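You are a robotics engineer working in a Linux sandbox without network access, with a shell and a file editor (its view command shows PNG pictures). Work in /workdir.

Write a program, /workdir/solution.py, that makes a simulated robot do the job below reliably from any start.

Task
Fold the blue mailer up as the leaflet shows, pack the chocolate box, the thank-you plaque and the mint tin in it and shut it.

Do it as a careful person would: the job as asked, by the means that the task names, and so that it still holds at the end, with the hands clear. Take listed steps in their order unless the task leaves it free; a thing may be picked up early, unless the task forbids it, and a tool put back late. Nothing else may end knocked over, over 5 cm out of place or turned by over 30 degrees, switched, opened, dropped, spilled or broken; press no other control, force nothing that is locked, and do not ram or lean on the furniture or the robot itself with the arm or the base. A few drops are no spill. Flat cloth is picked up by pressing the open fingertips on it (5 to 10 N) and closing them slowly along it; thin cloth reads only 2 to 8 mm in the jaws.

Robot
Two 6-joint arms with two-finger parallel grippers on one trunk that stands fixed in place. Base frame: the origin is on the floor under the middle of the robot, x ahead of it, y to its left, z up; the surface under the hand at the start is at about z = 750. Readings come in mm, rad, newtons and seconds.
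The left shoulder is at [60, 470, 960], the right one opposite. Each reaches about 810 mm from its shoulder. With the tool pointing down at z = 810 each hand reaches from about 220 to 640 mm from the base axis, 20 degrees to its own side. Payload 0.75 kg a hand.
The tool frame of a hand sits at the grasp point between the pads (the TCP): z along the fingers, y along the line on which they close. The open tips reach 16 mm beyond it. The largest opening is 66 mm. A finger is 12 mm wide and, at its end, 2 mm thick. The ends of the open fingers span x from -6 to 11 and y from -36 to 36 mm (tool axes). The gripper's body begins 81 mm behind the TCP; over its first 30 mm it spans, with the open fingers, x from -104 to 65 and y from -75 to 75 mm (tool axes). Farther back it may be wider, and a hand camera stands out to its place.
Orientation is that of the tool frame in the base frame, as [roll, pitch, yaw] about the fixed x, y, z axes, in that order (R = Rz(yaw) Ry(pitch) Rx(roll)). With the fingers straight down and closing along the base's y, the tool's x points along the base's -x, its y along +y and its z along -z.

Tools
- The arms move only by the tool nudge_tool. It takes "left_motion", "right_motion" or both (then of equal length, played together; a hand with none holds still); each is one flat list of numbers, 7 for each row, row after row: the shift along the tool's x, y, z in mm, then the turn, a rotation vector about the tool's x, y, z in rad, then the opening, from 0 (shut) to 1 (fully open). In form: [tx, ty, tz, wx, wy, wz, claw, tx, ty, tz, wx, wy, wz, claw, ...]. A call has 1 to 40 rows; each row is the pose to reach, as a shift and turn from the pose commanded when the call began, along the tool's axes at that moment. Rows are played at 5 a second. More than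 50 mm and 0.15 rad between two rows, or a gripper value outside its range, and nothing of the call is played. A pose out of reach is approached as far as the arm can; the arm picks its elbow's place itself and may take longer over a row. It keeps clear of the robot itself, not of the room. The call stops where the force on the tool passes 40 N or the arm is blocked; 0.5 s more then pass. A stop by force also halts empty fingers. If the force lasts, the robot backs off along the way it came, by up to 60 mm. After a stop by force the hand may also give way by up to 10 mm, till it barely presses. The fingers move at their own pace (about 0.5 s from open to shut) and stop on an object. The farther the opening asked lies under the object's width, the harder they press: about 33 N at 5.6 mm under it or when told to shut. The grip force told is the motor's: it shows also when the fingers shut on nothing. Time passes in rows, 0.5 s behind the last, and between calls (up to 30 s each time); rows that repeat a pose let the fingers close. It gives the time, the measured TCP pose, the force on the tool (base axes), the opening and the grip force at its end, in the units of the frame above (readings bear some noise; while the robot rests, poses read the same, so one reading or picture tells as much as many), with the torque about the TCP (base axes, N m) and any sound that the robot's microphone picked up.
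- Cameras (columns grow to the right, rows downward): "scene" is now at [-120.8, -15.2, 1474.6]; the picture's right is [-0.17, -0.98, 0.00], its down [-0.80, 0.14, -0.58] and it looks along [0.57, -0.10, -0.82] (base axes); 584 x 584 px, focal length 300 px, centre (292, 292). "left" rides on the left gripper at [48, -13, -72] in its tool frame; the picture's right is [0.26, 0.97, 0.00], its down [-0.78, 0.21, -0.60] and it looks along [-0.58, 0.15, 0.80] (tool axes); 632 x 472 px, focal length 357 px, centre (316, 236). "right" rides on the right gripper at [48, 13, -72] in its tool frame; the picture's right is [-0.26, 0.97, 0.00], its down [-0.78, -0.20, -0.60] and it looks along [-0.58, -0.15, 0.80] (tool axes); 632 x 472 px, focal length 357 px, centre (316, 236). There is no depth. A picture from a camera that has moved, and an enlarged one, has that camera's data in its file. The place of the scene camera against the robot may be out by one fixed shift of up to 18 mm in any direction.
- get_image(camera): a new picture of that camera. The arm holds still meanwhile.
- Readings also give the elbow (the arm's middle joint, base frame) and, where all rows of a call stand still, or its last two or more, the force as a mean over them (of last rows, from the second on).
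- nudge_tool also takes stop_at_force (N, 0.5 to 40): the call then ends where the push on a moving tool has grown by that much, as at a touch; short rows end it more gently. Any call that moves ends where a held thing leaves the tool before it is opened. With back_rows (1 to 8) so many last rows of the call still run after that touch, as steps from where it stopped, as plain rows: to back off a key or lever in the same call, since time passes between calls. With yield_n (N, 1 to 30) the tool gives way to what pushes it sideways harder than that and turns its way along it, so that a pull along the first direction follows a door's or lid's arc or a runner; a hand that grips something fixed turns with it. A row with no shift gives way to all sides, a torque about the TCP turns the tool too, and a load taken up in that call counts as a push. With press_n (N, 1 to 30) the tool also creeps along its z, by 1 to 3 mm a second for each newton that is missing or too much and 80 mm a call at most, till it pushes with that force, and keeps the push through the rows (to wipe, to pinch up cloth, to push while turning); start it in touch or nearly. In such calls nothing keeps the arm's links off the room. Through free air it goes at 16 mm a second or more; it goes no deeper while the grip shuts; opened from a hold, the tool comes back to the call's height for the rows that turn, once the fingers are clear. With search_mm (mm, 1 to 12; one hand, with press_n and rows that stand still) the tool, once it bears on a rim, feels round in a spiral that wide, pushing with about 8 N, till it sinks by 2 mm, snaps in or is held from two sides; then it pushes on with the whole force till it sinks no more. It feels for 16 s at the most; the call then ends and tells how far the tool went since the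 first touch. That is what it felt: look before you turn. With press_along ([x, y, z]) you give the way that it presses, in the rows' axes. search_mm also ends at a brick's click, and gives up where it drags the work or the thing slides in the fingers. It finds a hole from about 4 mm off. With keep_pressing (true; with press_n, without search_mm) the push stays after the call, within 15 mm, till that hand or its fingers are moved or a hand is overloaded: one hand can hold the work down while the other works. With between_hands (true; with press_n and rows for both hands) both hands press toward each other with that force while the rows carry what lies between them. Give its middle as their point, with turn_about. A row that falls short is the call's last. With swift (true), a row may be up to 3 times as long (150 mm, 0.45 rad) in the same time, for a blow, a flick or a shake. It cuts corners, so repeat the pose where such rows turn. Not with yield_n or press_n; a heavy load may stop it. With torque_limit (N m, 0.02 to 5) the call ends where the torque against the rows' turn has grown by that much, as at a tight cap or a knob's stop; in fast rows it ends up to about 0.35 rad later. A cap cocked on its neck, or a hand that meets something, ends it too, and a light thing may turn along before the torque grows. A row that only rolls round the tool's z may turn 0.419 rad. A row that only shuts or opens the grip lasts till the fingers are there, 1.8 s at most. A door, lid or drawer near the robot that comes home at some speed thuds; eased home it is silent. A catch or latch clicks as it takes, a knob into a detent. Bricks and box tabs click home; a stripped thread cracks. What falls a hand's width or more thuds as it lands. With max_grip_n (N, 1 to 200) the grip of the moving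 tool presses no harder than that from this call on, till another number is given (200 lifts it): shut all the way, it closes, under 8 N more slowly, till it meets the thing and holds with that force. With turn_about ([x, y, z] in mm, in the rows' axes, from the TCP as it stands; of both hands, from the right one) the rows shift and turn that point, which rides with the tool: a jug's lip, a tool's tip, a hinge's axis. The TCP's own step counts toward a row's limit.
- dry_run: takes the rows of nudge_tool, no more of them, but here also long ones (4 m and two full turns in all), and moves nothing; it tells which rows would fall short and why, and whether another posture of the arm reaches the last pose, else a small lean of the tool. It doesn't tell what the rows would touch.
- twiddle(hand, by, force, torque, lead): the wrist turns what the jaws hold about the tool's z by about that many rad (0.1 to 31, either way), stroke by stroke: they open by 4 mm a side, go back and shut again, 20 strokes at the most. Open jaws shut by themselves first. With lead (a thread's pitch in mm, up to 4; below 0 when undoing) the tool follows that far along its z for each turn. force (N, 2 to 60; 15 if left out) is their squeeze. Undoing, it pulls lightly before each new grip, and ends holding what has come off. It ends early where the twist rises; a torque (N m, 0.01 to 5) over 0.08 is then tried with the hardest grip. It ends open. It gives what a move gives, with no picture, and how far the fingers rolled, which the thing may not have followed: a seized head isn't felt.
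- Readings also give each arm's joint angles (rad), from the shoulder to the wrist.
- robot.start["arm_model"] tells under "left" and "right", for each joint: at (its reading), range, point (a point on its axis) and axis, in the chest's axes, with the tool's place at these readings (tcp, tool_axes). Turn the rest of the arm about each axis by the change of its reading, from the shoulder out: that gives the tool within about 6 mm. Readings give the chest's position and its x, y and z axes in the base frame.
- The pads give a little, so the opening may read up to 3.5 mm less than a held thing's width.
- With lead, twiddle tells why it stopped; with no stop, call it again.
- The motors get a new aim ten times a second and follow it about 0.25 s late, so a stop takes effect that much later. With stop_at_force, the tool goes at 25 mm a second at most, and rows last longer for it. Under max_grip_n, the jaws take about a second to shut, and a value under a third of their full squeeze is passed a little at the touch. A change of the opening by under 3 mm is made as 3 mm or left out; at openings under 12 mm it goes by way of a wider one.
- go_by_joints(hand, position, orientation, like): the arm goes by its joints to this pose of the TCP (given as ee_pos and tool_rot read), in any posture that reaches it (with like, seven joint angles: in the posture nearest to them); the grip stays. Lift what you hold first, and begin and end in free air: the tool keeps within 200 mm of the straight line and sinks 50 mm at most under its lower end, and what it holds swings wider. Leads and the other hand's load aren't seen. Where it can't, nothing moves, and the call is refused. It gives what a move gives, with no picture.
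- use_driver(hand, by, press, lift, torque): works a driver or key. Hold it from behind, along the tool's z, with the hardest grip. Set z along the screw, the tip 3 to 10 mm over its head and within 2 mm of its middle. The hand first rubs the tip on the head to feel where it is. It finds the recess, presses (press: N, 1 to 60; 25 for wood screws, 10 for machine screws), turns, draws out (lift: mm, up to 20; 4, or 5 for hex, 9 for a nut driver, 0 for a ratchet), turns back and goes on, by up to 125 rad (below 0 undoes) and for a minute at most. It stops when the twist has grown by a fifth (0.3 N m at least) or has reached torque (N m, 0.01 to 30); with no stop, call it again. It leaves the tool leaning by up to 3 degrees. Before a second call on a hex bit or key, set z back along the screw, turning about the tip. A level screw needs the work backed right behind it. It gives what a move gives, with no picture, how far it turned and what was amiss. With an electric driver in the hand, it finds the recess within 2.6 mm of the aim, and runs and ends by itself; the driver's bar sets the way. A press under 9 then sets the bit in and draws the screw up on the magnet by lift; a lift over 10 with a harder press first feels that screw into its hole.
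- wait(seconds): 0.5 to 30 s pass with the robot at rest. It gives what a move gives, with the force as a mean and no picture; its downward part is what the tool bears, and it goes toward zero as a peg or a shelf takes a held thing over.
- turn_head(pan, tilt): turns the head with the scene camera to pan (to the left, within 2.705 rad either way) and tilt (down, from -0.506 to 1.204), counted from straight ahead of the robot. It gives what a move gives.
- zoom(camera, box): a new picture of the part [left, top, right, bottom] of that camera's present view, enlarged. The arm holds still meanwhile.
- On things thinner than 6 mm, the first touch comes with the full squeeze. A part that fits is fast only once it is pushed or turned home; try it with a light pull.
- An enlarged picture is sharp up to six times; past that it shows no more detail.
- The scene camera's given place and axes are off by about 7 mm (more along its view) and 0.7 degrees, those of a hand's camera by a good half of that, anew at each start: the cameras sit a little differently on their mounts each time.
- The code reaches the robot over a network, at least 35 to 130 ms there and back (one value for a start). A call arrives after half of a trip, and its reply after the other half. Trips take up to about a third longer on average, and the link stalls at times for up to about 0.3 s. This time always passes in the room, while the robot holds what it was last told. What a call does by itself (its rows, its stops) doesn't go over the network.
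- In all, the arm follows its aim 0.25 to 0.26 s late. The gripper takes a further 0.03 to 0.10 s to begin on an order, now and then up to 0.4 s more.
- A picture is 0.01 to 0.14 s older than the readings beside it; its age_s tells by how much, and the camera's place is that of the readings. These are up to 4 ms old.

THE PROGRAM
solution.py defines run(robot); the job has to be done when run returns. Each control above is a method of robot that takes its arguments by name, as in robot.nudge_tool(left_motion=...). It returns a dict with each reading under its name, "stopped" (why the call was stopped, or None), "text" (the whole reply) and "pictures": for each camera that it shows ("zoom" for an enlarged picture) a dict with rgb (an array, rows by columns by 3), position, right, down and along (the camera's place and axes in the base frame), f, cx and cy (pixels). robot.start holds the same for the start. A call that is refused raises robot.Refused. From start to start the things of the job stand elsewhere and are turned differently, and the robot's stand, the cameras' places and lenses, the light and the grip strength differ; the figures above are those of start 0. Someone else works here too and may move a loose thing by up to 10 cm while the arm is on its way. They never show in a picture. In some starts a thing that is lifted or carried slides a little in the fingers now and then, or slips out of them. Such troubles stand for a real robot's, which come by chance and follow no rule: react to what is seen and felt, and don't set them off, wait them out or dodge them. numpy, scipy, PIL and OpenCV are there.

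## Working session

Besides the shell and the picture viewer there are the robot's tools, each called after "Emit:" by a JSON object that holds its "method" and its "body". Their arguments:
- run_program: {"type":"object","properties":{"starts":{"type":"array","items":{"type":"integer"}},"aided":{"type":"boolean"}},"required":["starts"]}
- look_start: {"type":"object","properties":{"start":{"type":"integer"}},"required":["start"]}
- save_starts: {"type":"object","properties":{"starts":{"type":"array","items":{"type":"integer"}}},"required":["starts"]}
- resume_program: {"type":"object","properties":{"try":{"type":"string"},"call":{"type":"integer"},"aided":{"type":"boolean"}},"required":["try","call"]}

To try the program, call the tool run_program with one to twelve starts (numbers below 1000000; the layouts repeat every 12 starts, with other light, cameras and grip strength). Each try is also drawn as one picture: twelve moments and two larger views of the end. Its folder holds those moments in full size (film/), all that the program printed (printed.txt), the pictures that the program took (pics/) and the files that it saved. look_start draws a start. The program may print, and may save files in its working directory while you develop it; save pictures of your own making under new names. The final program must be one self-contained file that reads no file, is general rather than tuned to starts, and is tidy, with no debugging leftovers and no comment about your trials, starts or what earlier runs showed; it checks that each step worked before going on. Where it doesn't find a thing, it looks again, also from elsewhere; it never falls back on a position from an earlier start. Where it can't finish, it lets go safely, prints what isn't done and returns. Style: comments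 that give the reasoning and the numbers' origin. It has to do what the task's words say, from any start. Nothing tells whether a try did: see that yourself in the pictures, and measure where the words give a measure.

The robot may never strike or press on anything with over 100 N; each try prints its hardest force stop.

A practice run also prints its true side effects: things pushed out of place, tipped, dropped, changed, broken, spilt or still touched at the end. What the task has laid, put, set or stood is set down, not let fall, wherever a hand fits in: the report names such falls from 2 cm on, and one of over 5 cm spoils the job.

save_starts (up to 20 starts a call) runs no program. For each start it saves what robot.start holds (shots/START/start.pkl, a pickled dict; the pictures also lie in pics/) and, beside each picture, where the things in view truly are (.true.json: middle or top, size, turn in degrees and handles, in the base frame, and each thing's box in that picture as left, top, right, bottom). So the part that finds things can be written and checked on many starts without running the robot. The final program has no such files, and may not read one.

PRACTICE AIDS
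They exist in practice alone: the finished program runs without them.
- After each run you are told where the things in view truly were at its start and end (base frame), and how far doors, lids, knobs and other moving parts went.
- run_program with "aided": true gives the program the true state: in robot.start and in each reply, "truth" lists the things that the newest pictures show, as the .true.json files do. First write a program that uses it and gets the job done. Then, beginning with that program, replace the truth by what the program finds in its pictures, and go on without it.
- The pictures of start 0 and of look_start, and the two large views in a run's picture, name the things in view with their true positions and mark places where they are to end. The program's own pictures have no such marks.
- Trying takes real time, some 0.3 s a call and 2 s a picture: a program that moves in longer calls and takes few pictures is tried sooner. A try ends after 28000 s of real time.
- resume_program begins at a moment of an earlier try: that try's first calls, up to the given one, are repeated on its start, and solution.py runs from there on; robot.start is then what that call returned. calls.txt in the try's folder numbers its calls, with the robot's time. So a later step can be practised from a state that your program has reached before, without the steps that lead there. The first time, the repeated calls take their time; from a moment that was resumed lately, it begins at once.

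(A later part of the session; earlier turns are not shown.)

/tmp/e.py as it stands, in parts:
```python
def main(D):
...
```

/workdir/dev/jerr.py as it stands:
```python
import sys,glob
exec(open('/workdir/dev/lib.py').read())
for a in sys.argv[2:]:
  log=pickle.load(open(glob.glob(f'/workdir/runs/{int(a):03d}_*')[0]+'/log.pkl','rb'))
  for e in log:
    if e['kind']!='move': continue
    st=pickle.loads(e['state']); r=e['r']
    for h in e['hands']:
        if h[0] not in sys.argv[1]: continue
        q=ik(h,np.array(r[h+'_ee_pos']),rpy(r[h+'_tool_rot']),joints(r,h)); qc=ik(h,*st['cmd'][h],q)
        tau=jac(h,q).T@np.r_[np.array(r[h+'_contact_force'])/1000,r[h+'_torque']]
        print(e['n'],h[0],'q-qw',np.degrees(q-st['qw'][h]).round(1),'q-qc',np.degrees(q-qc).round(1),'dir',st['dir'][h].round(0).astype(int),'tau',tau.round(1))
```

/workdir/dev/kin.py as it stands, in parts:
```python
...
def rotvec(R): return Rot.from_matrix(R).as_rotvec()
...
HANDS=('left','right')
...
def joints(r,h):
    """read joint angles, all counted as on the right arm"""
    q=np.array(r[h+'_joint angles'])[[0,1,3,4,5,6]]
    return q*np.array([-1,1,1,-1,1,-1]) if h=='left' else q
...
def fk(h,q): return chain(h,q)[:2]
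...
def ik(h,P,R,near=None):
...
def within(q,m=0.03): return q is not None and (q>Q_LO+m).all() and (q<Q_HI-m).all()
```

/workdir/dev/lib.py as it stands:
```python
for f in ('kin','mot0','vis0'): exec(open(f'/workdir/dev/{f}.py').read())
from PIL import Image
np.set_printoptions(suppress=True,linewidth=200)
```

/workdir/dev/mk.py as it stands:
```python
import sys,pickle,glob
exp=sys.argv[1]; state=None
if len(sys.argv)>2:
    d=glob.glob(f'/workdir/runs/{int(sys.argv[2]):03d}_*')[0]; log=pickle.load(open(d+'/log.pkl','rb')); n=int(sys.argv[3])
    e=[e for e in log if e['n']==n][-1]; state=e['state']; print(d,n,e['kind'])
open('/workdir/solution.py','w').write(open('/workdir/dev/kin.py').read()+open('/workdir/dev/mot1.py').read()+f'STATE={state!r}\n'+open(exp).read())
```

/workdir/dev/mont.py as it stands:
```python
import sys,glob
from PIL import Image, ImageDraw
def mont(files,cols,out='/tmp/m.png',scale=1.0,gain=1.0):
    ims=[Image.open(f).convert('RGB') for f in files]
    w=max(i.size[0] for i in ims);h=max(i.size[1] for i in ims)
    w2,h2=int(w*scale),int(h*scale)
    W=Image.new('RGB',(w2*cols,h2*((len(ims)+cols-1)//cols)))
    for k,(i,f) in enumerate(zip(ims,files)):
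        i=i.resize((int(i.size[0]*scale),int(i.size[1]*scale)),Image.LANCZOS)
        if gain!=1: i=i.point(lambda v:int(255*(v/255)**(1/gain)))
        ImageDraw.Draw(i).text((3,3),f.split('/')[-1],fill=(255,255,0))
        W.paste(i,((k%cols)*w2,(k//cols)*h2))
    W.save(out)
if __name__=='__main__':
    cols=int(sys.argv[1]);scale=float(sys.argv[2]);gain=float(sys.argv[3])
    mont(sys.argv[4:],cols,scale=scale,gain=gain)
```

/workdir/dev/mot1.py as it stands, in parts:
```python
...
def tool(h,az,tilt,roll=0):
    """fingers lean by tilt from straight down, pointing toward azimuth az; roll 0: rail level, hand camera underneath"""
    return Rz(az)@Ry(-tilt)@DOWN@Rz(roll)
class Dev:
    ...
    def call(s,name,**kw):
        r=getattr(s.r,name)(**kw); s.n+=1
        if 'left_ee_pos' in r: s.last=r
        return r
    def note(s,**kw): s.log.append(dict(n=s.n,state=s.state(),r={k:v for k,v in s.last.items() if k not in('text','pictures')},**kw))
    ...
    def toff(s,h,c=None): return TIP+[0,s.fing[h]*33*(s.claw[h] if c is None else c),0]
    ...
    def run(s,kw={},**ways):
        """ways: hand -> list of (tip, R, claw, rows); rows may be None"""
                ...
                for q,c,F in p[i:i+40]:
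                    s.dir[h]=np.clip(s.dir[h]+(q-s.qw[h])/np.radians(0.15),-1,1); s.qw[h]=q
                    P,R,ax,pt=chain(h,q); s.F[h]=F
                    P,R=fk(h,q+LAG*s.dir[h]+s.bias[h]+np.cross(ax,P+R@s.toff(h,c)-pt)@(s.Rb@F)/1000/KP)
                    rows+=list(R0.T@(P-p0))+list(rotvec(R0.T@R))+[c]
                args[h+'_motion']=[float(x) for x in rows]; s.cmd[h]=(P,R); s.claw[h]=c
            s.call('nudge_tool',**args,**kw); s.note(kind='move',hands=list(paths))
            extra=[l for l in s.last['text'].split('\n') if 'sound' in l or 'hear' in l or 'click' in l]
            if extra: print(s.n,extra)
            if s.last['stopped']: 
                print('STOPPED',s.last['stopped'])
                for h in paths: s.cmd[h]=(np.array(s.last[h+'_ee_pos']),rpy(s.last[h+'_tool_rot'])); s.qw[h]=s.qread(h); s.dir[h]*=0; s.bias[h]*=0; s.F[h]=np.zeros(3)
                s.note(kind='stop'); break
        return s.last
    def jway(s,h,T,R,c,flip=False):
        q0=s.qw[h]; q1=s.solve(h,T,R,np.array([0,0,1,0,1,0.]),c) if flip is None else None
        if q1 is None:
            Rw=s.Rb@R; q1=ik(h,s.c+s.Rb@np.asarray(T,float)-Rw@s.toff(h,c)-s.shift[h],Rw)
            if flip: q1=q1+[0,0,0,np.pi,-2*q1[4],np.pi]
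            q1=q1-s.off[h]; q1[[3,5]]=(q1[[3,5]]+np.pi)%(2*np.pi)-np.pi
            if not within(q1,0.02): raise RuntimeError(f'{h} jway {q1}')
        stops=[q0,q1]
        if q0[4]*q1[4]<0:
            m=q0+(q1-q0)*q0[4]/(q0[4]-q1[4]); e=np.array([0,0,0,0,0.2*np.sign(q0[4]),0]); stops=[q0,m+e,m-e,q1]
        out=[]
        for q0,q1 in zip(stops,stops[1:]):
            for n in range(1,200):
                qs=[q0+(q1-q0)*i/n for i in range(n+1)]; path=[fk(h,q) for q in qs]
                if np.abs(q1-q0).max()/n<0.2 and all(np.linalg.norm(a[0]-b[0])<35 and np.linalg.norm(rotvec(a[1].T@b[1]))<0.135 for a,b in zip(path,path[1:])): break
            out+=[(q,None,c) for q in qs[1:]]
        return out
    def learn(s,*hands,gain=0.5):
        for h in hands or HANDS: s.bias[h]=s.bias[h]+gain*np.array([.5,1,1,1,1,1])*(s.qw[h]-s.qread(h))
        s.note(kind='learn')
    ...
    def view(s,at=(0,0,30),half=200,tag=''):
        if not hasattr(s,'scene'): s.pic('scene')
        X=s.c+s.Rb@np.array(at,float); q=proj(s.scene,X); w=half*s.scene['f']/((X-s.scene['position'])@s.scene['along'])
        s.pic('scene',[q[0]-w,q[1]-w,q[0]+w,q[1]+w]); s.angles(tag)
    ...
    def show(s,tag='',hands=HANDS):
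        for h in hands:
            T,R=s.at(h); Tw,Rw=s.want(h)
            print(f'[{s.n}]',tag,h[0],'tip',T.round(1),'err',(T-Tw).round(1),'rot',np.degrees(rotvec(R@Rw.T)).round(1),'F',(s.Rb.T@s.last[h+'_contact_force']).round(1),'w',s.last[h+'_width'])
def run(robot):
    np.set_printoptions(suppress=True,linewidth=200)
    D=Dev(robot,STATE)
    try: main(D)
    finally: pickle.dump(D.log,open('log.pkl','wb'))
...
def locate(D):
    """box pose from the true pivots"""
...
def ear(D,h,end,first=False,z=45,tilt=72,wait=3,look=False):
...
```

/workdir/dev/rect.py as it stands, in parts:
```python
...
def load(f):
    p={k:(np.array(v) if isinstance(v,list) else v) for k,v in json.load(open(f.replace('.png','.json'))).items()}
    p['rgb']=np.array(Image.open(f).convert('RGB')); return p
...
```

Emit:
{"method": "resume_program", "body": {"try": "022_start2", "call": 67, "aided": true}}

```text
start 2: the program crashed; ended at 115 s after 7 calls; force stops 0; side effects: gift box is still touched; picture: runs/024_start2/film.png
truly, at the start (base frame, mm): blue mailer middle [346.0, -65.0, 751.0], turned -74.0 degrees; chocolate box middle [434.0, 375.0, 758.0], turned -63.0 degrees; blue mailer inside top [350.0, -64.0, 753.0], turned -74.0 degrees; thank-you plaque middle [287.0, -351.0, 758.0], turned -83.0 degrees; mint tin middle [449.0, -361.0, 758.0], turned -79.0 degrees; blue mailer left outer wall middle [309.0, 66.0, 751.0], turned to -0.0 degrees (shut 90.0, open 0.0); blue mailer left back ear middle [402.0, 76.0, 751.0], turned to 0.0 degrees (shut 90.0, open 0.0); blue mailer right inner wall middle [405.0, -274.0, 751.0], turned to 0.0 degrees (shut 90.0, open 0.0); blue mailer left wall top middle [297.0, 105.0, 751.0], turned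 to 0.0 degrees (shut 90.0, open 0.0); blue mailer back wall middle [436.0, -39.0, 751.0], turned to -0.0 degrees (shut 90.0, open 0.0); blue mailer right wall top middle [394.0, -235.0, 751.0], turned to 0.0 degrees (shut 90.0, open 0.0); blue mailer left inner wall middle [286.0, 144.0, 751.0], turned to 0.0 degrees (shut 90.0, open 0.0); blue mailer left front ear middle [224.0, 25.0, 751.0], turned to -0.0 degrees (shut 90.0, open 0.0); blue mailer left lid wing middle [493.0, 96.0, 751.0], turned to 0.0 degrees (shut 90.0, open 0.0); blue mailer front wall middle [256.0, -91.0, 751.0], turned to -0.0 degrees (shut 90.0, open 0.0); blue mailer right outer wall middle [383.0, -196.0, 751.0], turned to -0.0 degrees (shut 90.0, open 0.0)
truly, at the end (base frame, mm): blue mailer middle [382.0, -22.0, 751.0], turned -89.0 degrees; chocolate box middle [434.0, 375.0, 758.0], turned -63.0 degrees; blue mailer inside top [386.0, -21.0, 753.0], turned -89.0 degrees; thank-you plaque middle [287.0, -351.0, 758.0], turned -83.0 degrees; mint tin middle [449.0, -361.0, 758.0], turned -79.0 degrees; blue mailer front wall middle [320.0, -23.0, 788.0], turned to 81.3 degrees (shut 90.0, open 0.0); blue mailer left inner wall middle [379.0, 196.0, 752.0], turned to -0.0 degrees (shut 90.0, open 0.0); blue mailer back wall middle [457.0, -20.0, 784.0], turned to 60.2 degrees (shut 90.0, open 0.0); blue mailer left wall top middle [379.0, 155.0, 752.0], turned to 0.3 degrees (shut 90.0, open 0.0); blue mailer left outer wall middle [380.0, 114.0, 752.0], turned to 0.3 degrees (shut 90.0, open 0.0); blue mailer right front ear middle [312.0, -141.0, 786.0], turned to -23.1 degrees (shut 90.0, open 0.0); blue mailer right outer wall middle [384.0, -158.0, 752.0], turned to 0.2 degrees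 (shut 90.0, open 0.0); blue mailer left front ear middle [308.0, 95.0, 786.0], turned to -23.1 degrees (shut 90.0, open 0.0); blue mailer right back ear middle [459.0, -141.0, 783.0], turned to -1.2 degrees (shut 90.0, open 0.0); blue mailer left back ear middle [457.0, 100.0, 782.0], turned to -5.3 degrees (shut 90.0, open 0.0); blue mailer lid middle [518.0, -19.0, 852.0], turned to -20.6 degrees (shut 90.0, open 0.0)
truly, parts that move: blue mailer left outer wall turns from 90 (shut) to 0 (open) degrees: -0 at the start, -0 to 0.3 on the way, 0.3 at the end; blue mailer left back ear turns from 90 (shut) to 0 (open) degrees: 0 at the start, -5.3 to 0 on the way, -5.3 at the end; blue mailer right inner wall turns from 90 (shut) to 0 (open) degrees: 0 at the start, -0.1 to 0 on the way, -0.1 at the end; blue mailer left wall top turns from 90 (shut) to 0 (open) degrees: 0 at the start, 0 to 0.3 on the way, 0.3 at the end; blue mailer back wall turns from 90 (shut) to 0 (open) degrees: -0 at the start, -0 to 78 on the way, 60.2 at the end; blue mailer right wall top turns from 90 (shut) to 0 (open) degrees: 0 at the start, 0 to 0.2 on the way, 0.2 at the end; blue mailer left inner wall turns from 90 (shut) to 0 (open) degrees: 0 at the start, 0 to 0 on the way, -0 at the end; blue mailer left front ear turns from 90 (shut) to 0 (open) degrees: -0 at the start, -45.8 to 0.1 on the way, -23.1 at the end
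68 box [381.6 -22. ] 1.0 bw=60 fw=81 lbe=-5 lfe=-23 lwing=-2 lid=-21 rfe=-23
left [0.559, 0.246, 0.0, 2.002, 0.695, 0.656, 0.192] bias [ 0.04 -0.14  0.33 -0.   -0.39  0.35]
right [0.752, 0.415, 0.0, 1.534, 0.119, 1.189, -2.414] bias [ 0.01 -0.4  -0.2   1.01 -0.17 -0.68]
[71] hold r tip [-6.3 -2.   3.2] err [-1.3 -2.   0.2] rot [-0.8 -0.2  0.7] F [-4.4 -4.7 27. ] w 64.8
Traceback (most recent call last):
  File "solution.py", line 174, in run
    try: main(D)
         ~~~~^^^
  File "solution.py", line 224, in main
    ear(D,'left',-1,True,look=True); D.qs()
    ~~~^^^^^^^^^^^^^^^^^^^^^^^^^^^^
  File "solution.py", line 212, in ear
    D.run(**{h:[(P(-55,125),R,0),(P(0,125),R,0,4,F(1,0)),(P(14,118),R,0.4,2,F(1.5,1)),(P(20,105),R,0.85,2,F(1,2)),(P(20,85),R,0.85,2,F(0,2.5)),(P(17,68),R,0.6,2,F(0,2)),(P(12,60),R,0.35,2,F(0,1))]})
    ~~~~~^^^^^^^^^^^^^^^^^^^^^^^^^^^^^^^^^^^^^^^^^^^^^^^^^^^^^^^^^^^^^^^^^^^^^^^^^^^^^^^^^^^^^^^^^^^^^^^^^^^^^^^^^^^^^^^^^^^^^^^^^^^^^^^^^^^^^^^^^^^^^^^^^^^^^^^^^^^^^^^^^^^^^^^^^^^^^^^^^^^^^^^^^^^^^
  File "solution.py", line 122, in run
    s.call('nudge_tool',**args,**kw); s.note(kind='move',hands=list(paths))
    ~~~~~~^^^^^^^^^^^^^^^^^^^^^^^^^^
  File "solution.py", line 76, in call
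    r=getattr(s.r,name)(**kw); s.n+=1
Refused: row 1 steps farther than a row can; nothing moved
```

```bash
cd /workdir; python3 - <<'E'
s=open('dev/mot1.py').read()
s=s.replace("""    try: main(D)
    finally:""","""    try: main(D)
    except Exception as e:
        import traceback; print('ERROR',repr(e)[:200],[(f.name,f.lineno) for f in traceback.extract_tb(e.__traceback__)][:5])
    finally:
        robot.turn_head(pan=2.6,tilt=-0.4)
       """)
open('dev/mot1.py','w').write(s)
E
sed -n '/^def run/,/^def short/p' dev/mot1.py; python3 dev/jerr.py l 24; python3 - <<'E'
import pickle
for e in pickle.load(open('/workdir/runs/024_start2/log.pkl','rb'))[-4:]:
    st=pickle.loads(e['state']); print(e['n'],e['kind'],e['r']['left_joint angles'],st['qw']['left'].round(2),e['r']['left_ee_pos'],st['cmd']['left'][0].round(1))
E
```

```text
def run(robot):
    np.set_printoptions(suppress=True,linewidth=200)
    D=Dev(robot,STATE)
    try: main(D)
    except Exception as e:
        import traceback; print('ERROR',repr(e)[:200],[(f.name,f.lineno) for f in traceback.extract_tb(e.__traceback__)][:5])
    finally:
        robot.turn_head(pan=2.6,tilt=-0.4)
        pickle.dump(D.log,open('log.pkl','wb'))
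def short(n): return ''.join(w[0] for w in n.split()[2:]) if 'lid' not in n else n[12:].replace('left ','l').replace('right ','r').replace('lid wing','wing')
69 l q-qw [ 0.1 -0.   0.6 -1.3 -0.2  1.3] q-qc [-0.1  0.7 -0.1 -1.  -0.1  0.8] dir [ 1 -1  1 -1  1  1] tau [ 0.6  0.8 -1.7 -0.1 -1.3  0. ]
72 l q-qw [ -2.3  -4.8 -19.8 -70.8  67.6   6.9] q-qc [ -2.4  -5.2 -20.5 -71.1  68.2   6.4] dir [ 1  1  1  1 -1  1] tau [ 0.2 -1.4 -1.6  0.1 -0.5  0.1]
73 l q-qw [ -2.3 -13.3 -10.  -65.5  60.2  -4.6] q-qc [ -2.2 -13.7  -9.9 -65.3  60.8  -5.1] dir [-1  1 -1 -1 -1  1] tau [-0.1 -1.5 -1.6 -0.  -0.5 -0.1]
71 move [0.559, 0.244, 0.0, 2.004, 0.695, 0.656, 0.192] [-0.56  0.25  1.99 -0.67  0.66 -0.21] [382.2, 176.3, 876.7] [383.5 178.  880.3]
72 move [0.543, 0.29, 0.0, 2.199, 0.208, 0.019, 0.031] [-0.5   0.37  2.55  1.05 -1.16 -0.18] [439.3, 240.5, 831.5] [273.6 170.2 865.3]
73 move [0.578, 0.41, 0.0, 2.297, 0.19, -0.202, 0.075] [-0.54  0.64  2.47  0.95 -1.26  0.01] [415.0, 247.2, 778.5] [279.5 158.3 805.4]
73 learn [0.578, 0.41, 0.0, 2.297, 0.19, -0.202, 0.075] [-0.54  0.64  2.47  0.95 -1.26  0.01] [415.0, 247.2, 778.5] [279.5 158.3 805.4]
```

```bash
cd /workdir; tail -8 runs/024_start2/calls.txt | cut -c1-200; ls runs/024_start2; grep -l "flip=True" runs/*/solution.py; python3 - <<'E'
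import pickle
for e in pickle.load(open('/workdir/runs/024_start2/log.pkl','rb'))[-4:-1]:
    print(e['n'],{k:v for k,v in e['r'].items() if k not in ('truth',) and 'right' not in k})
E
```

```text
66 103.6 s nudge_tool
67 103.6 s zoom
68 103.7 s get_image
69 107.2 s nudge_tool
70 109.5 s nudge_tool
71 110.7 s nudge_tool
72 113.1 s nudge_tool
73 114.4 s nudge_tool
calls.txt
film
film.png
log.pkl
pics
printed.txt
solution.py
runs/021_start2/solution.py
runs/024_start2/solution.py
71 {'stopped': None, 'time_s': 110.7, 'left_ee_pos': [382.2, 176.3, 876.7], 'left_tool_rot': [-2.609, -0.005, -2.999], 'left_contact_force': [5.8, -3.7, -3.3], 'left_torque': [0.05, -0.13, 0.08], 'left_width': 0.0, 'left_finger_force': 25.0, 'left_joint angles': [0.559, 0.244, 0.0, 2.004, 0.695, 0.656, 0.192], 'left_elbow': [170.0, 401.0, 1236.9], 'chest position': [-0.4, -0.2, 960.1], 'chest axes': [[1.0, 0.0, 0.0005], [0.0, 1.0, 0.0002], [-0.0005, -0.0002, 1.0]], 'head pan, tilt': [0.0, 0.948]}
72 {'stopped': None, 'time_s': 113.1, 'left_ee_pos': [439.3, 240.5, 831.5], 'left_tool_rot': [-2.965, 0.614, 2.894], 'left_contact_force': [2.3, -0.6, 2.9], 'left_torque': [0.11, 0.2, -0.1], 'left_width': 0.0, 'left_finger_force': 24.7, 'left_joint angles': [0.543, 0.29, 0.0, 2.199, 0.208, 0.019, 0.031], 'left_elbow': [181.8, 396.0, 1231.1], 'left hand out of reach, approached as far as the arm can': "row 8 (row 8: the arm can't take that pose from this posture; short by 18.0 mm and 0.087 rad)", "left joints allow a turn about the tool's z of": [3.84, -5.236], 'chest position': [-0.4, -0.1, 960.1], 'chest axes': [[1.0, 0.0, 0.0005], [0.0, 1.0, 0.0002], [-0.0005, -0.0002, 1.0]], 'head pan, tilt': [0.0, 0.948]}
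73 {'stopped': None, 'time_s': 114.4, 'left_ee_pos': [415.0, 247.2, 778.5], 'left_tool_rot': [-2.988, 0.62, 2.889], 'left_contact_force': [2.0, -1.6, 2.9], 'left_torque': [0.09, 0.18, 0.07], 'left_width': 0.0, 'left_finger_force': 24.6, 'left_joint angles': [0.578, 0.41, 0.0, 2.297, 0.19, -0.202, 0.075], 'left_elbow': [206.1, 375.0, 1210.9], "left joints allow a turn about the tool's z of": [3.142, -2.967], 'chest position': [-0.4, -0.1, 960.1], 'chest axes': [[1.0, 0.0, 0.0005], [0.0, 1.0, 0.0002], [-0.0005, -0.0002, 1.0]], 'head pan, tilt': [0.0, 0.948]}
```

```bash
cd /workdir; python3 - <<'E'
import pickle,glob
import numpy as np
for d in sorted(glob.glob('runs/*')):
    try: log=pickle.load(open(d+'/log.pkl','rb'))
    except Exception as e: continue
    prev={}
    for e in log:
        r=e.get('r',{})
        for h in ('left','right'):
            q=r.get(h+'_joint angles')
            if q is None: continue
            if h in prev and prev[h][5]*q[5]<0: print(d,e.get('n'),h,prev[h],q)
            prev[h]=q
        for k in r:
            if 'reach' in k and e['kind']=='move': print(d,e.get('n'),k,r[k][:150])
E
cat > /tmp/t.py <<'E'
for f in ('kin','mot1'): exec(open(f'/workdir/dev/{f}.py').read())
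np.set_printoptions(suppress=True,linewidth=200)
log=pickle.load(open('/workdir/runs/024_start2/log.pkl','rb'))
e=[e for e in log if e['n']==71][-1]
class R: start=e['r']
D=Dev(R,e['state']); D.fing['left']=1
for q,_,c in D.jway('left',[-111.5,175,105],tool('left',-90,72),0,flip=True): print(q.round(3),fk('left',q)[0].round(0))
E
python3 /tmp/t.py
```

```text
[-0.557  0.253  2.024 -0.568  0.583 -0.213] [392. 194. 862.]
[-0.553  0.261  2.058 -0.464  0.506 -0.21 ] [398. 210. 848.]
[-0.55   0.269  2.091 -0.36   0.43  -0.208] [404. 225. 837.]
[-0.547  0.276  2.125 -0.256  0.353 -0.206] [409. 237. 828.]
[-0.543  0.284  2.158 -0.152  0.277 -0.203] [413. 248. 820.]
[-0.54   0.292  2.192 -0.048  0.2   -0.201] [415. 255. 814.]
[-0.54   0.292  2.192 -0.048  0.067 -0.201] [436. 244. 827.]
[-0.54   0.292  2.192 -0.048 -0.067 -0.201] [454. 235. 843.]
[-0.54   0.292  2.192 -0.048 -0.2   -0.201] [471. 226. 862.]
[-0.536  0.3    2.227  0.062 -0.296 -0.198] [468. 224. 862.]
[-0.532  0.308  2.262  0.172 -0.393 -0.196] [461. 219. 861.]
[-0.529  0.316  2.298  0.282 -0.489 -0.194] [451. 212. 861.]
[-0.525  0.324  2.333  0.392 -0.585 -0.191] [436. 203. 860.]
[-0.521  0.332  2.369  0.502 -0.681 -0.189] [418. 194. 860.]
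[-0.518  0.34   2.404  0.612 -0.778 -0.186] [396. 186. 859.]
[-0.514  0.348  2.44   0.723 -0.874 -0.184] [371. 178. 860.]
[-0.51   0.356  2.475  0.833 -0.97  -0.181] [343. 172. 861.]
[-0.507  0.364  2.511  0.943 -1.066 -0.179] [311. 169. 864.]
[-0.503  0.372  2.546  1.053 -1.163 -0.176] [279. 168. 868.]Traceback (most recent call last):
  File "<stdin>", line 8, in <module>
AttributeError: 'tuple' object has no attribute 'get'
```

```bash
cd /workdir; python3 - <<'E'
import pickle,glob
import numpy as np
for d in sorted(glob.glob('runs/*')):
    try: log=pickle.load(open(d+'/log.pkl','rb'))
    except Exception as e: continue
    prev={}
    for e in log:
        if not isinstance(e,dict): continue
        r=e.get('r',{})
        for h in ('left','right'):
            q=r.get(h+'_joint angles')
            if q is None: continue
            if h in prev and prev[h][5]*q[5]<0: print(d,e.get('n'),h,prev[h],q)
            prev[h]=q
        for k in r:
            if 'reach' in k and e['kind']=='move': print(d,e.get('n'),k,r[k][:150])
E
sed -n '/^def main/,$p' runs/018_start2/solution.py | cut -c1-220; grep -v "tip" runs/018_start2/printed.txt | cut -c1-160
```

```text
runs/006_start2 13 left hand out of reach, approached as far as the arm can row 4 (row 4: the arm can't take that pose from this posture; short by 8.0 mm and 0.017 rad)
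runs/021_start2 68 left [0.607, 0.522, 0.0, 1.763, 0.935, 0.642, -0.063] [0.356, 0.466, 0.0, 2.334, -0.981, -1.136, 0.276]
runs/024_start2 72 left hand out of reach, approached as far as the arm can row 8 (row 8: the arm can't take that pose from this posture; short by 18.0 mm and 0.087 rad)
runs/024_start2 73 left [0.543, 0.29, 0.0, 2.199, 0.208, 0.019, 0.031] [0.578, 0.41, 0.0, 2.297, 0.19, -0.202, 0.075]
def main(D):
    locate(D)
    h='right'; s=-1
    RH=tool('left',-55,22)
    def fork(phi,r,v,tilt,n=None,up=0):
        Q=Ry(-phi)
        return (np.array([56.5,0,1.4])+Q@np.array([r,s*v,up]),Q@tool(h,90,tilt,90),1,n)
    D.run(left=[here(D,'left',35),([-25,35,35],RH,0)],right=[([170,s*170,30],None,1),fork(0,112,165,55,up=20)]); D.learn()
    D.run(left=[([-25,35,15],RH,0)],right=[fork(0,112,160,55,up=9)]); D.learn(); D.show(); D.qs()
    D.run(left=[([-25,35,3],RH,0,3,[0,0,-10])],right=[fork(0,112,158,55,2,up=1.5),fork(0,112,102,55,6,up=1.5)]); D.show(); ang(D,'under',h,[h])
    D.view([150,-60,20],200)
    D.run(right=[fork(8,112,98,58,2),fork(16,110,90,65,2),fork(25,106,80,72,2),fork(35,102,78,80,2)]); D.show('',[h]); D.view([100,-20,50],220)
    D.run(right=[fork(a,100,78,82,2) for a in range(45,116,10)]); D.call('wait',seconds=4); D.show('',[h]);  D.view([50,-20,100],250); D.qs()
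    D.run(right=[fork(a,100,78,82,2) for a in range(105,54,-10)]+[fork(55,100,175,82)]); D.view([50,-20,100],250)
31 box [389.1 -23.6] 2.3 rwing=19
left [0.995, 0.684, 0.0, 1.557, -0.023, 0.494, 0.115] bias [ 0.14 -0.37  0.34 -0.22 -0.18  0.4 ]
right [0.216, 0.981, 0.0, 1.168, 1.232, 1.105, -0.429] bias [ 0.12 -0.71  0.55  0.11 -0.23 -0.24]
35 under rwing=25 ([388.0, -23.0, 751.0], 3.0, 0) [ 170.3 -104.     2.9]
[36]  box [388.0, -23.0, 751.0] 3.0 tilt 0 bw=-0 fw=0 lbe=0 lfe=0 low=0 lwt=0 lid=0 rbe=0 rfe=0 rwing=25 tf=0
[38]  box [389.0, -23.0, 752.0] 3.0 tilt 0 bw=28 fw=0 lbe=0 lfe=0 low=0 lwt=0 lid=5 rbe=0 rwing=28 row=0 tf=0
Traceback (most recent call last):
  File "solution.py", line 160, in run
    try: main(D)
         ~~~~^^^
  File "solution.py", line 201, in main
    D.run(right=[fork(a,100,78,82,2) for a in range(45,116,10)]); D.call('wait',seconds=4); D.show('',[h]);  D.view([50,-20,100],250); D.qs()
    ~~~~~^^^^^^^^^^^^^^^^^^^^^^^^^^^^^^^^^^^^^^^^^^^^^^^^^^^^^^^
  File "solution.py", line 105, in run
    q=s.solve(h,T0+(T-T0)*i/n,R0@rotmat(w*i/n),q); path.append((q,c,F0+(F-F0)*i/n))
  File "solution.py", line 88, in solve
    if q is None or not within(q-s.off[h],0.02): raise RuntimeError(f'{h} cannot reach {np.round(T)} {q}')
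                                                 ^^^^^^^^^^^^^^^^^^^^^^^^^^^^^^^^^^^^^^^^^^^^^^^^^^^^^^^^^
RuntimeError: right cannot reach [ 39. -78. 100.] [ 0.44493028  0.79954571  2.00612154  2.09457203  1.42312577 -3.02489784]
```

```bash
cd /workdir; python3 - <<'E'
s=open('dev/mot1.py').read()
old=s[s.index("    def jway("):s.index("    def learn(")]
new='''    def posture(s,h,T,R,c,flip=False):
        Rw=s.Rb@R; q1=ik(h,s.c+s.Rb@np.asarray(T,float)-Rw@s.toff(h,c)-s.shift[h],Rw)
        if flip: q1=q1+[0,0,0,np.pi,-2*q1[4],np.pi]
        q1=q1-s.off[h]; q1[[3,5]]=(q1[[3,5]]+np.pi)%(2*np.pi)-np.pi
        if not within(q1,0.02): raise RuntimeError(f'{h} posture {q1}')
        return q1
    def jrows(s,h,q0,q1,c):
        for n in range(1,200):
            qs=[q0+(q1-q0)*i/n for i in range(n+1)]; path=[fk(h,q) for q in qs]
            if np.abs(q1-q0).max()/n<0.2 and all(np.linalg.norm(a[0]-b[0])<35 and np.linalg.norm(rotvec(a[1].T@b[1]))<0.12 for a,b in zip(path,path[1:])): break
        return [(q,None,c) for q in qs[1:]]
    def jway(s,h,T,R,c,flip=False):
        q0=s.qw[h]; q1=s.posture(h,T,R,c,flip)
        if q0[4]*q1[4]<0:
            m=q0+(q1-q0)*q0[4]/(q0[4]-q1[4]); e=np.array([0,0,0,0,0.2*np.sign(q0[4]),0])
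            s.run(**{h:s.jrows(h,q0,m+e,c)}); s.hop(h,m-e); q0=m-e
        return s.jrows(h,q0,q1,c)
    def hop(s,h,q):
        P,Rr=fk(h,q); like=q*(np.array([-1,1,1,-1,1,-1]) if h=='left' else 1); t=s.last['time_s']
        s.call('go_by_joints',hand=h,position=[float(x) for x in P],orientation=[float(x) for x in Rot.from_matrix(Rr).as_euler('xyz')],like=[float(x) for x in np.insert(like,2,0)])
        s.dir[h]=np.clip(s.dir[h]+(q-s.qw[h])/np.radians(0.15),-1,1); s.qw[h]=q; s.cmd[h]=(P,Rr); s.bias[h]=np.zeros(6); s.note(kind='sync')
        print(s.n,'hop',h,round(s.last['time_s']-t,1),np.degrees(joints(s.last,h)-q).round(1))
'''
s=s.replace(old,new)
s=s.replace("""            if extra: print(s.n,extra)
""","""            if extra: print(s.n,extra)
            for k in s.last:
                if 'out of reach' in k: raise RuntimeError(k+s.last[k])
""")
open('dev/mot1.py','w').write(s)
E
cat > /tmp/e.py <<'E'
def main(D):
    ear(D,'left',-1,True,look=True); D.qs()
    ear(D,'left',1,look=True); D.qs()
    D.view([0,0,50],230); locate(D)
E
python3 dev/mk.py /tmp/e.py 24 71
```

```text
/workdir/runs/024_start2 71 move
```

Emit:
{"method": "resume_program", "body": {"try": "024_start2", "call": 71, "aided": true}}

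```text
start 2: the program ran to its end; ended at 145 s after 23 calls; force stops 0; side effects: gift box is still touched; picture: runs/025_start2/film.png
truly, at the start (base frame, mm): blue mailer middle [346.0, -65.0, 751.0], turned -74.0 degrees; chocolate box middle [434.0, 375.0, 758.0], turned -63.0 degrees; blue mailer inside top [350.0, -64.0, 753.0], turned -74.0 degrees; thank-you plaque middle [287.0, -351.0, 758.0], turned -83.0 degrees; mint tin middle [449.0, -361.0, 758.0], turned -79.0 degrees; blue mailer left outer wall middle [309.0, 66.0, 751.0], turned to -0.0 degrees (shut 90.0, open 0.0); blue mailer left back ear middle [402.0, 76.0, 751.0], turned to 0.0 degrees (shut 90.0, open 0.0); blue mailer right inner wall middle [405.0, -274.0, 751.0], turned to 0.0 degrees (shut 90.0, open 0.0); blue mailer left wall top middle [297.0, 105.0, 751.0], turned to 0.0 degrees (shut 90.0, open 0.0); blue mailer back wall middle [436.0, -39.0, 751.0], turned to -0.0 degrees (shut 90.0, open 0.0); blue mailer right wall top middle [394.0, -235.0, 751.0], turned to 0.0 degrees (shut 90.0, open 0.0); blue mailer left inner wall middle [286.0, 144.0, 751.0], turned to 0.0 degrees (shut 90.0, open 0.0); blue mailer left front ear middle [224.0, 25.0, 751.0], turned to -0.0 degrees (shut 90.0, open 0.0); blue mailer left lid wing middle [493.0, 96.0, 751.0], turned to 0.0 degrees (shut 90.0, open 0.0); blue mailer front wall middle [256.0, -91.0, 751.0], turned to -0.0 degrees (shut 90.0, open 0.0); blue mailer right outer wall middle [383.0, -196.0, 751.0], turned to -0.0 degrees (shut 90.0, open 0.0)
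truly, at the end (base frame, mm): blue mailer middle [401.0, -33.0, 751.0], turned -98.0 degrees; blue mailer inside top [405.0, -33.0, 753.0], turned -98.0 degrees; blue mailer left wall top middle [425.0, 143.0, 752.0], turned to 1.2 degrees (shut 90.0, open 0.0); blue mailer left inner wall middle [430.0, 182.0, 752.0], turned to -0.0 degrees (shut 90.0, open 0.0); blue mailer front wall middle [342.0, -25.0, 789.0], turned to 85.3 degrees (shut 90.0, open 0.0); blue mailer left outer wall middle [419.0, 102.0, 751.0], turned to 0.0 degrees (shut 90.0, open 0.0); blue mailer back wall middle [475.0, -43.0, 785.0], turned to 62.1 degrees (shut 90.0, open 0.0); blue mailer left front ear middle [357.0, 94.0, 787.0], turned to -2.9 degrees (shut 90.0, open 0.0); blue mailer left back ear middle [492.0, 76.0, 782.0], turned to -5.2 degrees (shut 90.0, open 0.0); blue mailer right front ear middle [317.0, -141.0, 787.0], turned to -23.0 degrees (shut 90.0, open 0.0); blue mailer right outer wall middle [383.0, -168.0, 752.0], turned to 0.2 degrees (shut 90.0, open 0.0); blue mailer right back ear middle [458.0, -162.0, 783.0], turned to -1.1 degrees (shut 90.0, open 0.0); blue mailer lid middle [533.0, -50.0, 854.0], turned to -20.6 degrees (shut 90.0, open 0.0); blue mailer left lid wing middle [548.0, 64.0, 853.0], turned to -1.4 degrees (shut 90.0, open 0.0); blue mailer right wall top middle [378.0, -208.0, 752.0], turned to -0.0 degrees (shut 90.0, open 0.0); blue mailer right lid wing middle [511.0, -162.0, 861.0], turned to 19.2 degrees (shut 90.0, open 0.0)
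truly, parts that move: blue mailer left outer wall turns from 90 (shut) to 0 (open) degrees: -0 at the start, -0 to 0.3 on the way, 0 at the end; blue mailer left back ear turns from 90 (shut) to 0 (open) degrees: 0 at the start, -5.3 to 0 on the way, -5.2 at the end; blue mailer right inner wall turns from 90 (shut) to 0 (open) degrees: 0 at the start, 0 to 0 on the way, 0 at the end; blue mailer left wall top turns from 90 (shut) to 0 (open) degrees: 0 at the start, 0 to 1.2 on the way, 1.2 at the end; blue mailer back wall turns from 90 (shut) to 0 (open) degrees: -0 at the start, -0 to 62.1 on the way, 62.1 at the end; blue mailer right wall top turns from 90 (shut) to 0 (open) degrees: 0 at the start, 0 to 0.2 on the way, -0 at the end; blue mailer left inner wall turns from 90 (shut) to 0 (open) degrees: 0 at the start, 0 to 0 on the way, -0 at the end; blue mailer left front ear turns from 90 (shut) to 0 (open) degrees: -0 at the start, -23.1 to 12.4 on the way, -2.9 at the end
73 hop left 1.2 [ 0.1  0.2  0.5 -0.2  0.5  0.3]
[76] peg l tip [-49.8  60.3  38.2] err [-5.3  0.3 -6.8] rot [ 0.9  0.7 -0.5] F [-6.5  6.9  5.6] w 22.6
[78]  box [394.0, -28.0, 751.0] -3.0 tilt 0 bw=62 fw=100 lbe=-5 lfe=12 liw=-0 low=-0 lwt=1 lid=-21 rbe=-1 rfe=-23 row=0
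[80] pinch l tip [-56.7  59.8  37.9] err [-4.2 -0.2 -7.1] rot [ 0.8  0.3 -0.6] F [-3.9  2.6  4.8] w 4.7
[81]  box [394.0, -28.0, 751.0] -3.0 tilt 0 bw=62 fw=94 lbe=-5 lfe=6 liw=-0 low=0 lwt=1 lid=-21 rbe=-1 rfe=-23 row=0
83 ear bw=62 fw=90 lbe=-5 lfe=3 lwt=1 lid=-21 rbe=-1 rfe=-23 ([401.0, -33.0, 751.0], -8.0, 0) [ -9.9 164.8  38.8]
left [0.41, 0.689, 0.0, 2.25, -1.145, -1.185, 0.171] bias [ 0.01 -0.29 -0.26  0.18  0.04  0.01]
right [0.883, 0.899, 0.0, 1.121, 0.087, 1.119, -2.218] bias [-0.01 -0.36 -0.19  0.95 -0.13 -0.47]
[85] peg l tip [42.3 59.1 41.3] err [-2.2 -0.9 -3.7] rot [ 0.1  0.4 -0.2] F [-5.8  4.2  4.7] w 22.6
[86]  box [401.0, -33.0, 751.0] -8.0 tilt 0 bw=62 fw=89 lbe=-5 lfe=3 liw=-0 lwing=-1 low=0 lwt=1 rbe=-1 rfe=-23 row=0
[88] pinch l tip [50.6 60.4 38.9] err [-1.9  0.4 -6.1] rot [0.4 0.5 0. ] F [ 2.4 -1.8 -1.5] w 4.7
[89]  box [401.0, -33.0, 751.0] -8.0 tilt 0 bw=62 fw=89 lbe=-5 lfe=3 liw=-0 lwing=-1 low=0 lwt=1 rbe=-1 rfe=-23 row=0
91 ear bw=62 fw=85 lbe=-5 lfe=-3 lwt=1 lid=-21 rbe=-1 rfe=-23 ([401.0, -33.0, 751.0], -8.0, 0) [  7.2 165.7  39.9]
left [0.312, 0.766, 0.0, 1.955, -1.333, -1.152, 0.408] bias [-0.01 -0.51 -0.39 -0.02 -0.02  0.02]
right [0.883, 0.899, 0.0, 1.119, 0.087, 1.119, -2.227] bias [-0.01 -0.36 -0.19  0.95 -0.13 -0.47]
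[92]  box [401.0, -33.0, 751.0] -8.0 tilt 0 bw=62 fw=85 lbe=-5 lfe=-3 liw=-0 low=0 lwt=1 lid=-21 rbe=-1 rfe=-23 row=0
93 box [401.  -32.6] -7.5 bw=62 fw=85 lbe=-5 lfe=-3 lwt=1 lid=-21 rbe=-1 rfe=-23
```

```bash
cd /workdir; python3 dev/mont.py 3 0.75 0.6 $(ls runs/025_start2/pics/*_zoom.png | tail -5 | head -3)
```

```text
(no output)
```

View /tmp/m.png

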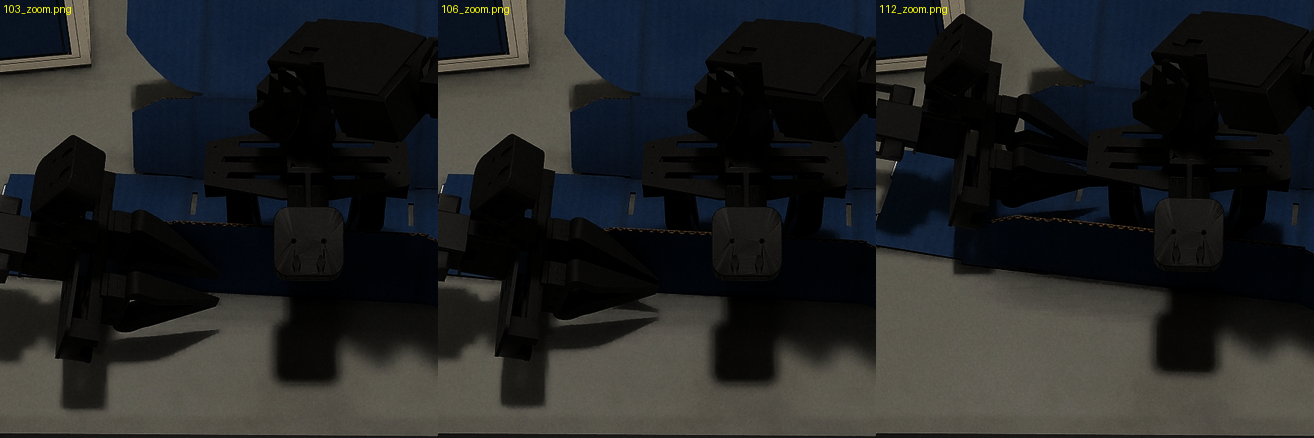

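```bash
cd /workdir; cat > dev/tips.py <<'E'
import sys,glob
for f in ('kin','mot1'): exec(open(f'/workdir/dev/{f}.py').read())
np.set_printoptions(suppress=True,linewidth=200)
log=pickle.load(open(glob.glob(f'/workdir/runs/{int(sys.argv[2]):03d}_*')[0]+'/log.pkl','rb'))
for e in log:
    if e['kind']!='move' or e['n']<int(sys.argv[3]) or e['n']>int(sys.argv[4]): continue
    class R: start=e['r']
    D=Dev(R,e['state']); D.show('',[h for h in HANDS if h[0] in sys.argv[1]])
E
python3 dev/tips.py lr 25 74 82
```

```text
[74]  l tip [-114.4  174.9   98.9] err [-2.9 -0.1 -6.1] rot [ 0.8  0.4 -0.2] F [ 1.7 -1.8  2.8] w 0.0
[74]  r tip [-5.6 -2.1  3.3] err [-0.6 -2.1  0.3] rot [-0.8 -0.2  1.2] F [-4.8 -4.8 26.8] w 65.1
[75]  l tip [-114.7  167.5   40.8] err [-3.2  2.5 -4.2] rot [0.5 0.9 0.3] F [-1.7  2.1  5.1] w 0.0
[75]  r tip [-5.6 -2.1  3.3] err [-0.6 -2.1  0.3] rot [-0.8 -0.2  1.3] F [-4.3 -5.6 26.4] w 65.1
[76]  l tip [-49.8  60.3  38.2] err [-5.3  0.3 -6.8] rot [ 0.9  0.7 -0.5] F [-6.5  6.9  5.6] w 22.6
[76]  r tip [ 6.1 -8.4  3.2] err [11.1 -8.4  0.2] rot [-0.5 -0.9 -1.1] F [ 0.  -3.7 22.2] w 65.4
[79]  l tip [-57.6  59.9  37.8] err [-5.1 -0.1 -7.2] rot [ 0.8  0.3 -0.7] F [-3.3  2.6  5. ] w 4.7
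[79]  r tip [ 6.1 -8.4  3.2] err [11.1 -8.4  0.2] rot [-0.5 -0.9 -1.1] F [-0.5 -4.  23.3] w 65.4
[82]  l tip [ -9.9 164.8  38.8] err [-1.4 -0.2 -6.2] rot [ 0.3  0.4 -0.2] F [ 4.1 -2.5 -6.9] w 66.0
[82]  r tip [ 14.6 -13.2   3. ] err [ 19.6 -13.2   0. ] rot [-0.3 -1.2 -2.8] F [ 2.4 -3.3 21. ] w 65.7
```

```bash
cd /workdir; python3 dev/jerr.py l 25 | cut -c1-170; python3 dev/jerr.py r 22 24 | cut -c1-170
```

```text
72 l q-qw [ 0.  -0.2  0.4 -4.  -0.5  4. ] q-qc [-0.1 -0.6 -0.3 -4.2  0.1  3.5] dir [ 1  1  1  1 -1  1] tau [ 0.2 -1.2 -1.  -0.1 -0.2 -0.1]
74 l q-qw [-0.4  0.8  0.1 -0.3  0.4  0.4] q-qc [-0.5  0.2 -0.3 -0.5  0.6  0.2] dir [ 1  1  1  1 -1  1] tau [ 0.2 -1.1 -1.2 -0.5 -0.4 -0. ]
75 l q-qw [-0.   0.6  0.5 -0.4 -0.1 -0. ] q-qc [ 0.   0.   0.9 -0.1  0.1 -0.2] dir [-1  1 -1 -1 -1  1] tau [-0.1 -1.3  0.4  0.4 -0.7  0. ]
76 l q-qw [-0.4  0.5  0.1  0.3  0.4 -0.4] q-qc [-0.   0.3  0.8  0.3  0.3 -0.2] dir [-1  1 -1 -1  1 -1] tau [-0.9 -1.3  1.8  0.9 -1.1  0.1]
79 l q-qw [-0.4  0.7 -0.1  0.4  0.3  0. ] q-qc [-0.4  0.5  0.6  0.1  0.   0.2] dir [ 0  1 -1  0  1 -1] tau [-0.6 -1.6  0.4  0.3 -0.7  0. ]
82 l q-qw [-0.1  1.1 -0.4  0.1 -0.   0.3] q-qc [-0.2  1.9 -0.5 -0.3  0.1  0.1] dir [ 1 -1  1  1 -1  1] tau [ 0.7  2.1 -0.5 -0.6  1.5 -0.1]
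84 l q-qw [ 0.1  0.4  0.3  0.4  0.1 -0. ] q-qc [ 0.1  0.2  0.9  0.5 -0.1 -0.2] dir [-1  1 -1 -1  1  1] tau [-0.9 -0.4  1.   0.6 -1.1  0. ]
85 l q-qw [-0.2  0.5 -0.1 -0.  -0.2 -0. ] q-qc [ 0.3  0.5  0.7  0.4 -0.3  0.1] dir [-1  1 -1 -1  1 -1] tau [-1.1 -1.6  0.8  0.6 -1.4  0.1]
87 l q-qw [-0.1  0.7 -0.1 -0.2  0.   0. ] q-qc [-0.   1.  -0.   0.1 -0.1 -0.1] dir [-1  0  1 -1  1  0] tau [ 0.9  0.3 -0.8 -0.3  0.5  0.1]
90 l q-qw [ 0.   0.7 -0.2  0.3  0.   0.1] q-qc [-0.1  1.8 -0.2  0.   0.3 -0.1] dir [ 1 -1  1  1 -1  1] tau [ 1.1  2.2 -0.6 -0.6  1.7 -0. ]
47 r q-qw [ 0.2 -0.1  0.4  0.3 -0.3  0.2] q-qc [ 0.1  1.  -0.4  0.2 -0.3  0.4] dir [-1 -1  1 -1  1  1] tau [-1.5  2.9 -0.1  0.3 -2.1 -0. ]
48 r q-qw [-0.  -0.3  0.3 -0.3  0.1 -0.3] q-qc [-0.2  0.9 -0.4 -0.4  0.6 -0. ] dir [ 1 -1  1 -1 -1  1] tau [-0.1  0.2 -2.1  0.  -1.2  0. ]
49 r q-qw [ 0.2 -0.4  0.9 -0.9 -0.   0.3] q-qc [ 0.  -0.4  0.9 -0.9 -0.   0.5] dir [ 1  1 -1 -1  1  1] tau [-0.1  0.5  2.5  0.1  1.5  0. ]
50 r q-qw [ 0.2  0.1  0.2 -0.5 -0.1  0.3] q-qc [ 0.1 -0.1 -0.1 -1.   0.3  0.7] dir [ 1  1  1 -1 -1  1] tau [ 0.2 -1.3 -0.7  0.1 -0.   0. ]
51 r q-qw [ 0.2 -0.2  0.1 -0.3  0.1 -0.3] q-qc [ 0.1 -0.4 -0.1 -1.   0.4  0.3] dir [ 1  1  1 -1 -1  1] tau [ 0.4 -3.4 -0.4  0.1  0.8 -0.1]
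52 r q-qw [ 0.4  0.  -0.2 -1.6  0.4 -0.5] q-qc [ 3.7 -0.1  0.6  0.6  0.8  0.3] dir [-1  1 -1  1  1 -1] tau [ 4.8 -0.6  2.9  1.8  2.1  0.1]
53 r q-qw [-1.6  0.7  0.1 -3.  -0.8 -0.4] q-qc [ 1.5  0.7  0.7 -0.4 -0.3  0.6] dir [-1  0 -1  1  1 -1] tau [ 2.   1.9  2.5  0.6  1.1 -0. ]
56 r q-qw [ 0.3  0.8 -0.1 -0.2 -0.1  0.1] q-qc [ 0.2  1.7 -0.3 -1.2 -0.2  0.6] dir [ 1 -1  1  0  1  1] tau [ 0.   0.8 -2.5 -0.1 -2.2 -0. ]
58 r q-qw [-1.  -0.2 -0.  -1.6 -0.8  0.4] q-qc [ 1.1 -0.7  0.5 -1.3  0.   1.4] dir [-1  1 -1  1 -1 -1] tau [ 1.4 -2.1  1.1  0.2  1.3 -0. ]
61 r q-qw [-0.7 -0.5 -0.2 -1.3  0.  -0.2] q-qc [ 1.  -1.2  0.2 -1.1  0.5  0.8] dir [-1  1 -1  1 -1 -1] tau [ 1.3 -5.3  1.9  0.2  2.4  0. ]
64 r q-qw [ 0.1 -0.1 -0.4 -0.6  0.   0.5] q-qc [ 0.2  0.8 -0.6 -1.9  0.4  1.4] dir [-1 -1  1  1 -1 -1] tau [-0.1  0.3 -2.   0.1 -0.9 -0.1]
69 r q-qw [ 0.  -0.2 -0.2  0.3 -0.  -0.3] q-qc [-0.1 -0.3  0.4 -0.5 -0.1  0.5] dir [ 1  1 -1 -1  1 -1] tau [-0.1  1.3  3.  -0.1  1.5  0. ]
70 r q-qw [ 0.1 -0.1 -0.   0.1 -0.1 -0.4] q-qc [-0.  -0.2 -0.2 -0.6  0.3  0.1] dir [ 1  1  1 -1 -1  1] tau [-0.1 -1.4 -0.9  0.  -0.1 -0. ]
71 r q-qw [ 0.2 -0.1  0.2 -0.7  0.5 -0.1] q-qc [ 0.2 -2.2 -1.1 -0.3  0.8  0.2] dir [ 1  1  1 -1 -1  1] tau [  0.5 -13.9  -5.7   0.7   0.8  -0.2]
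```

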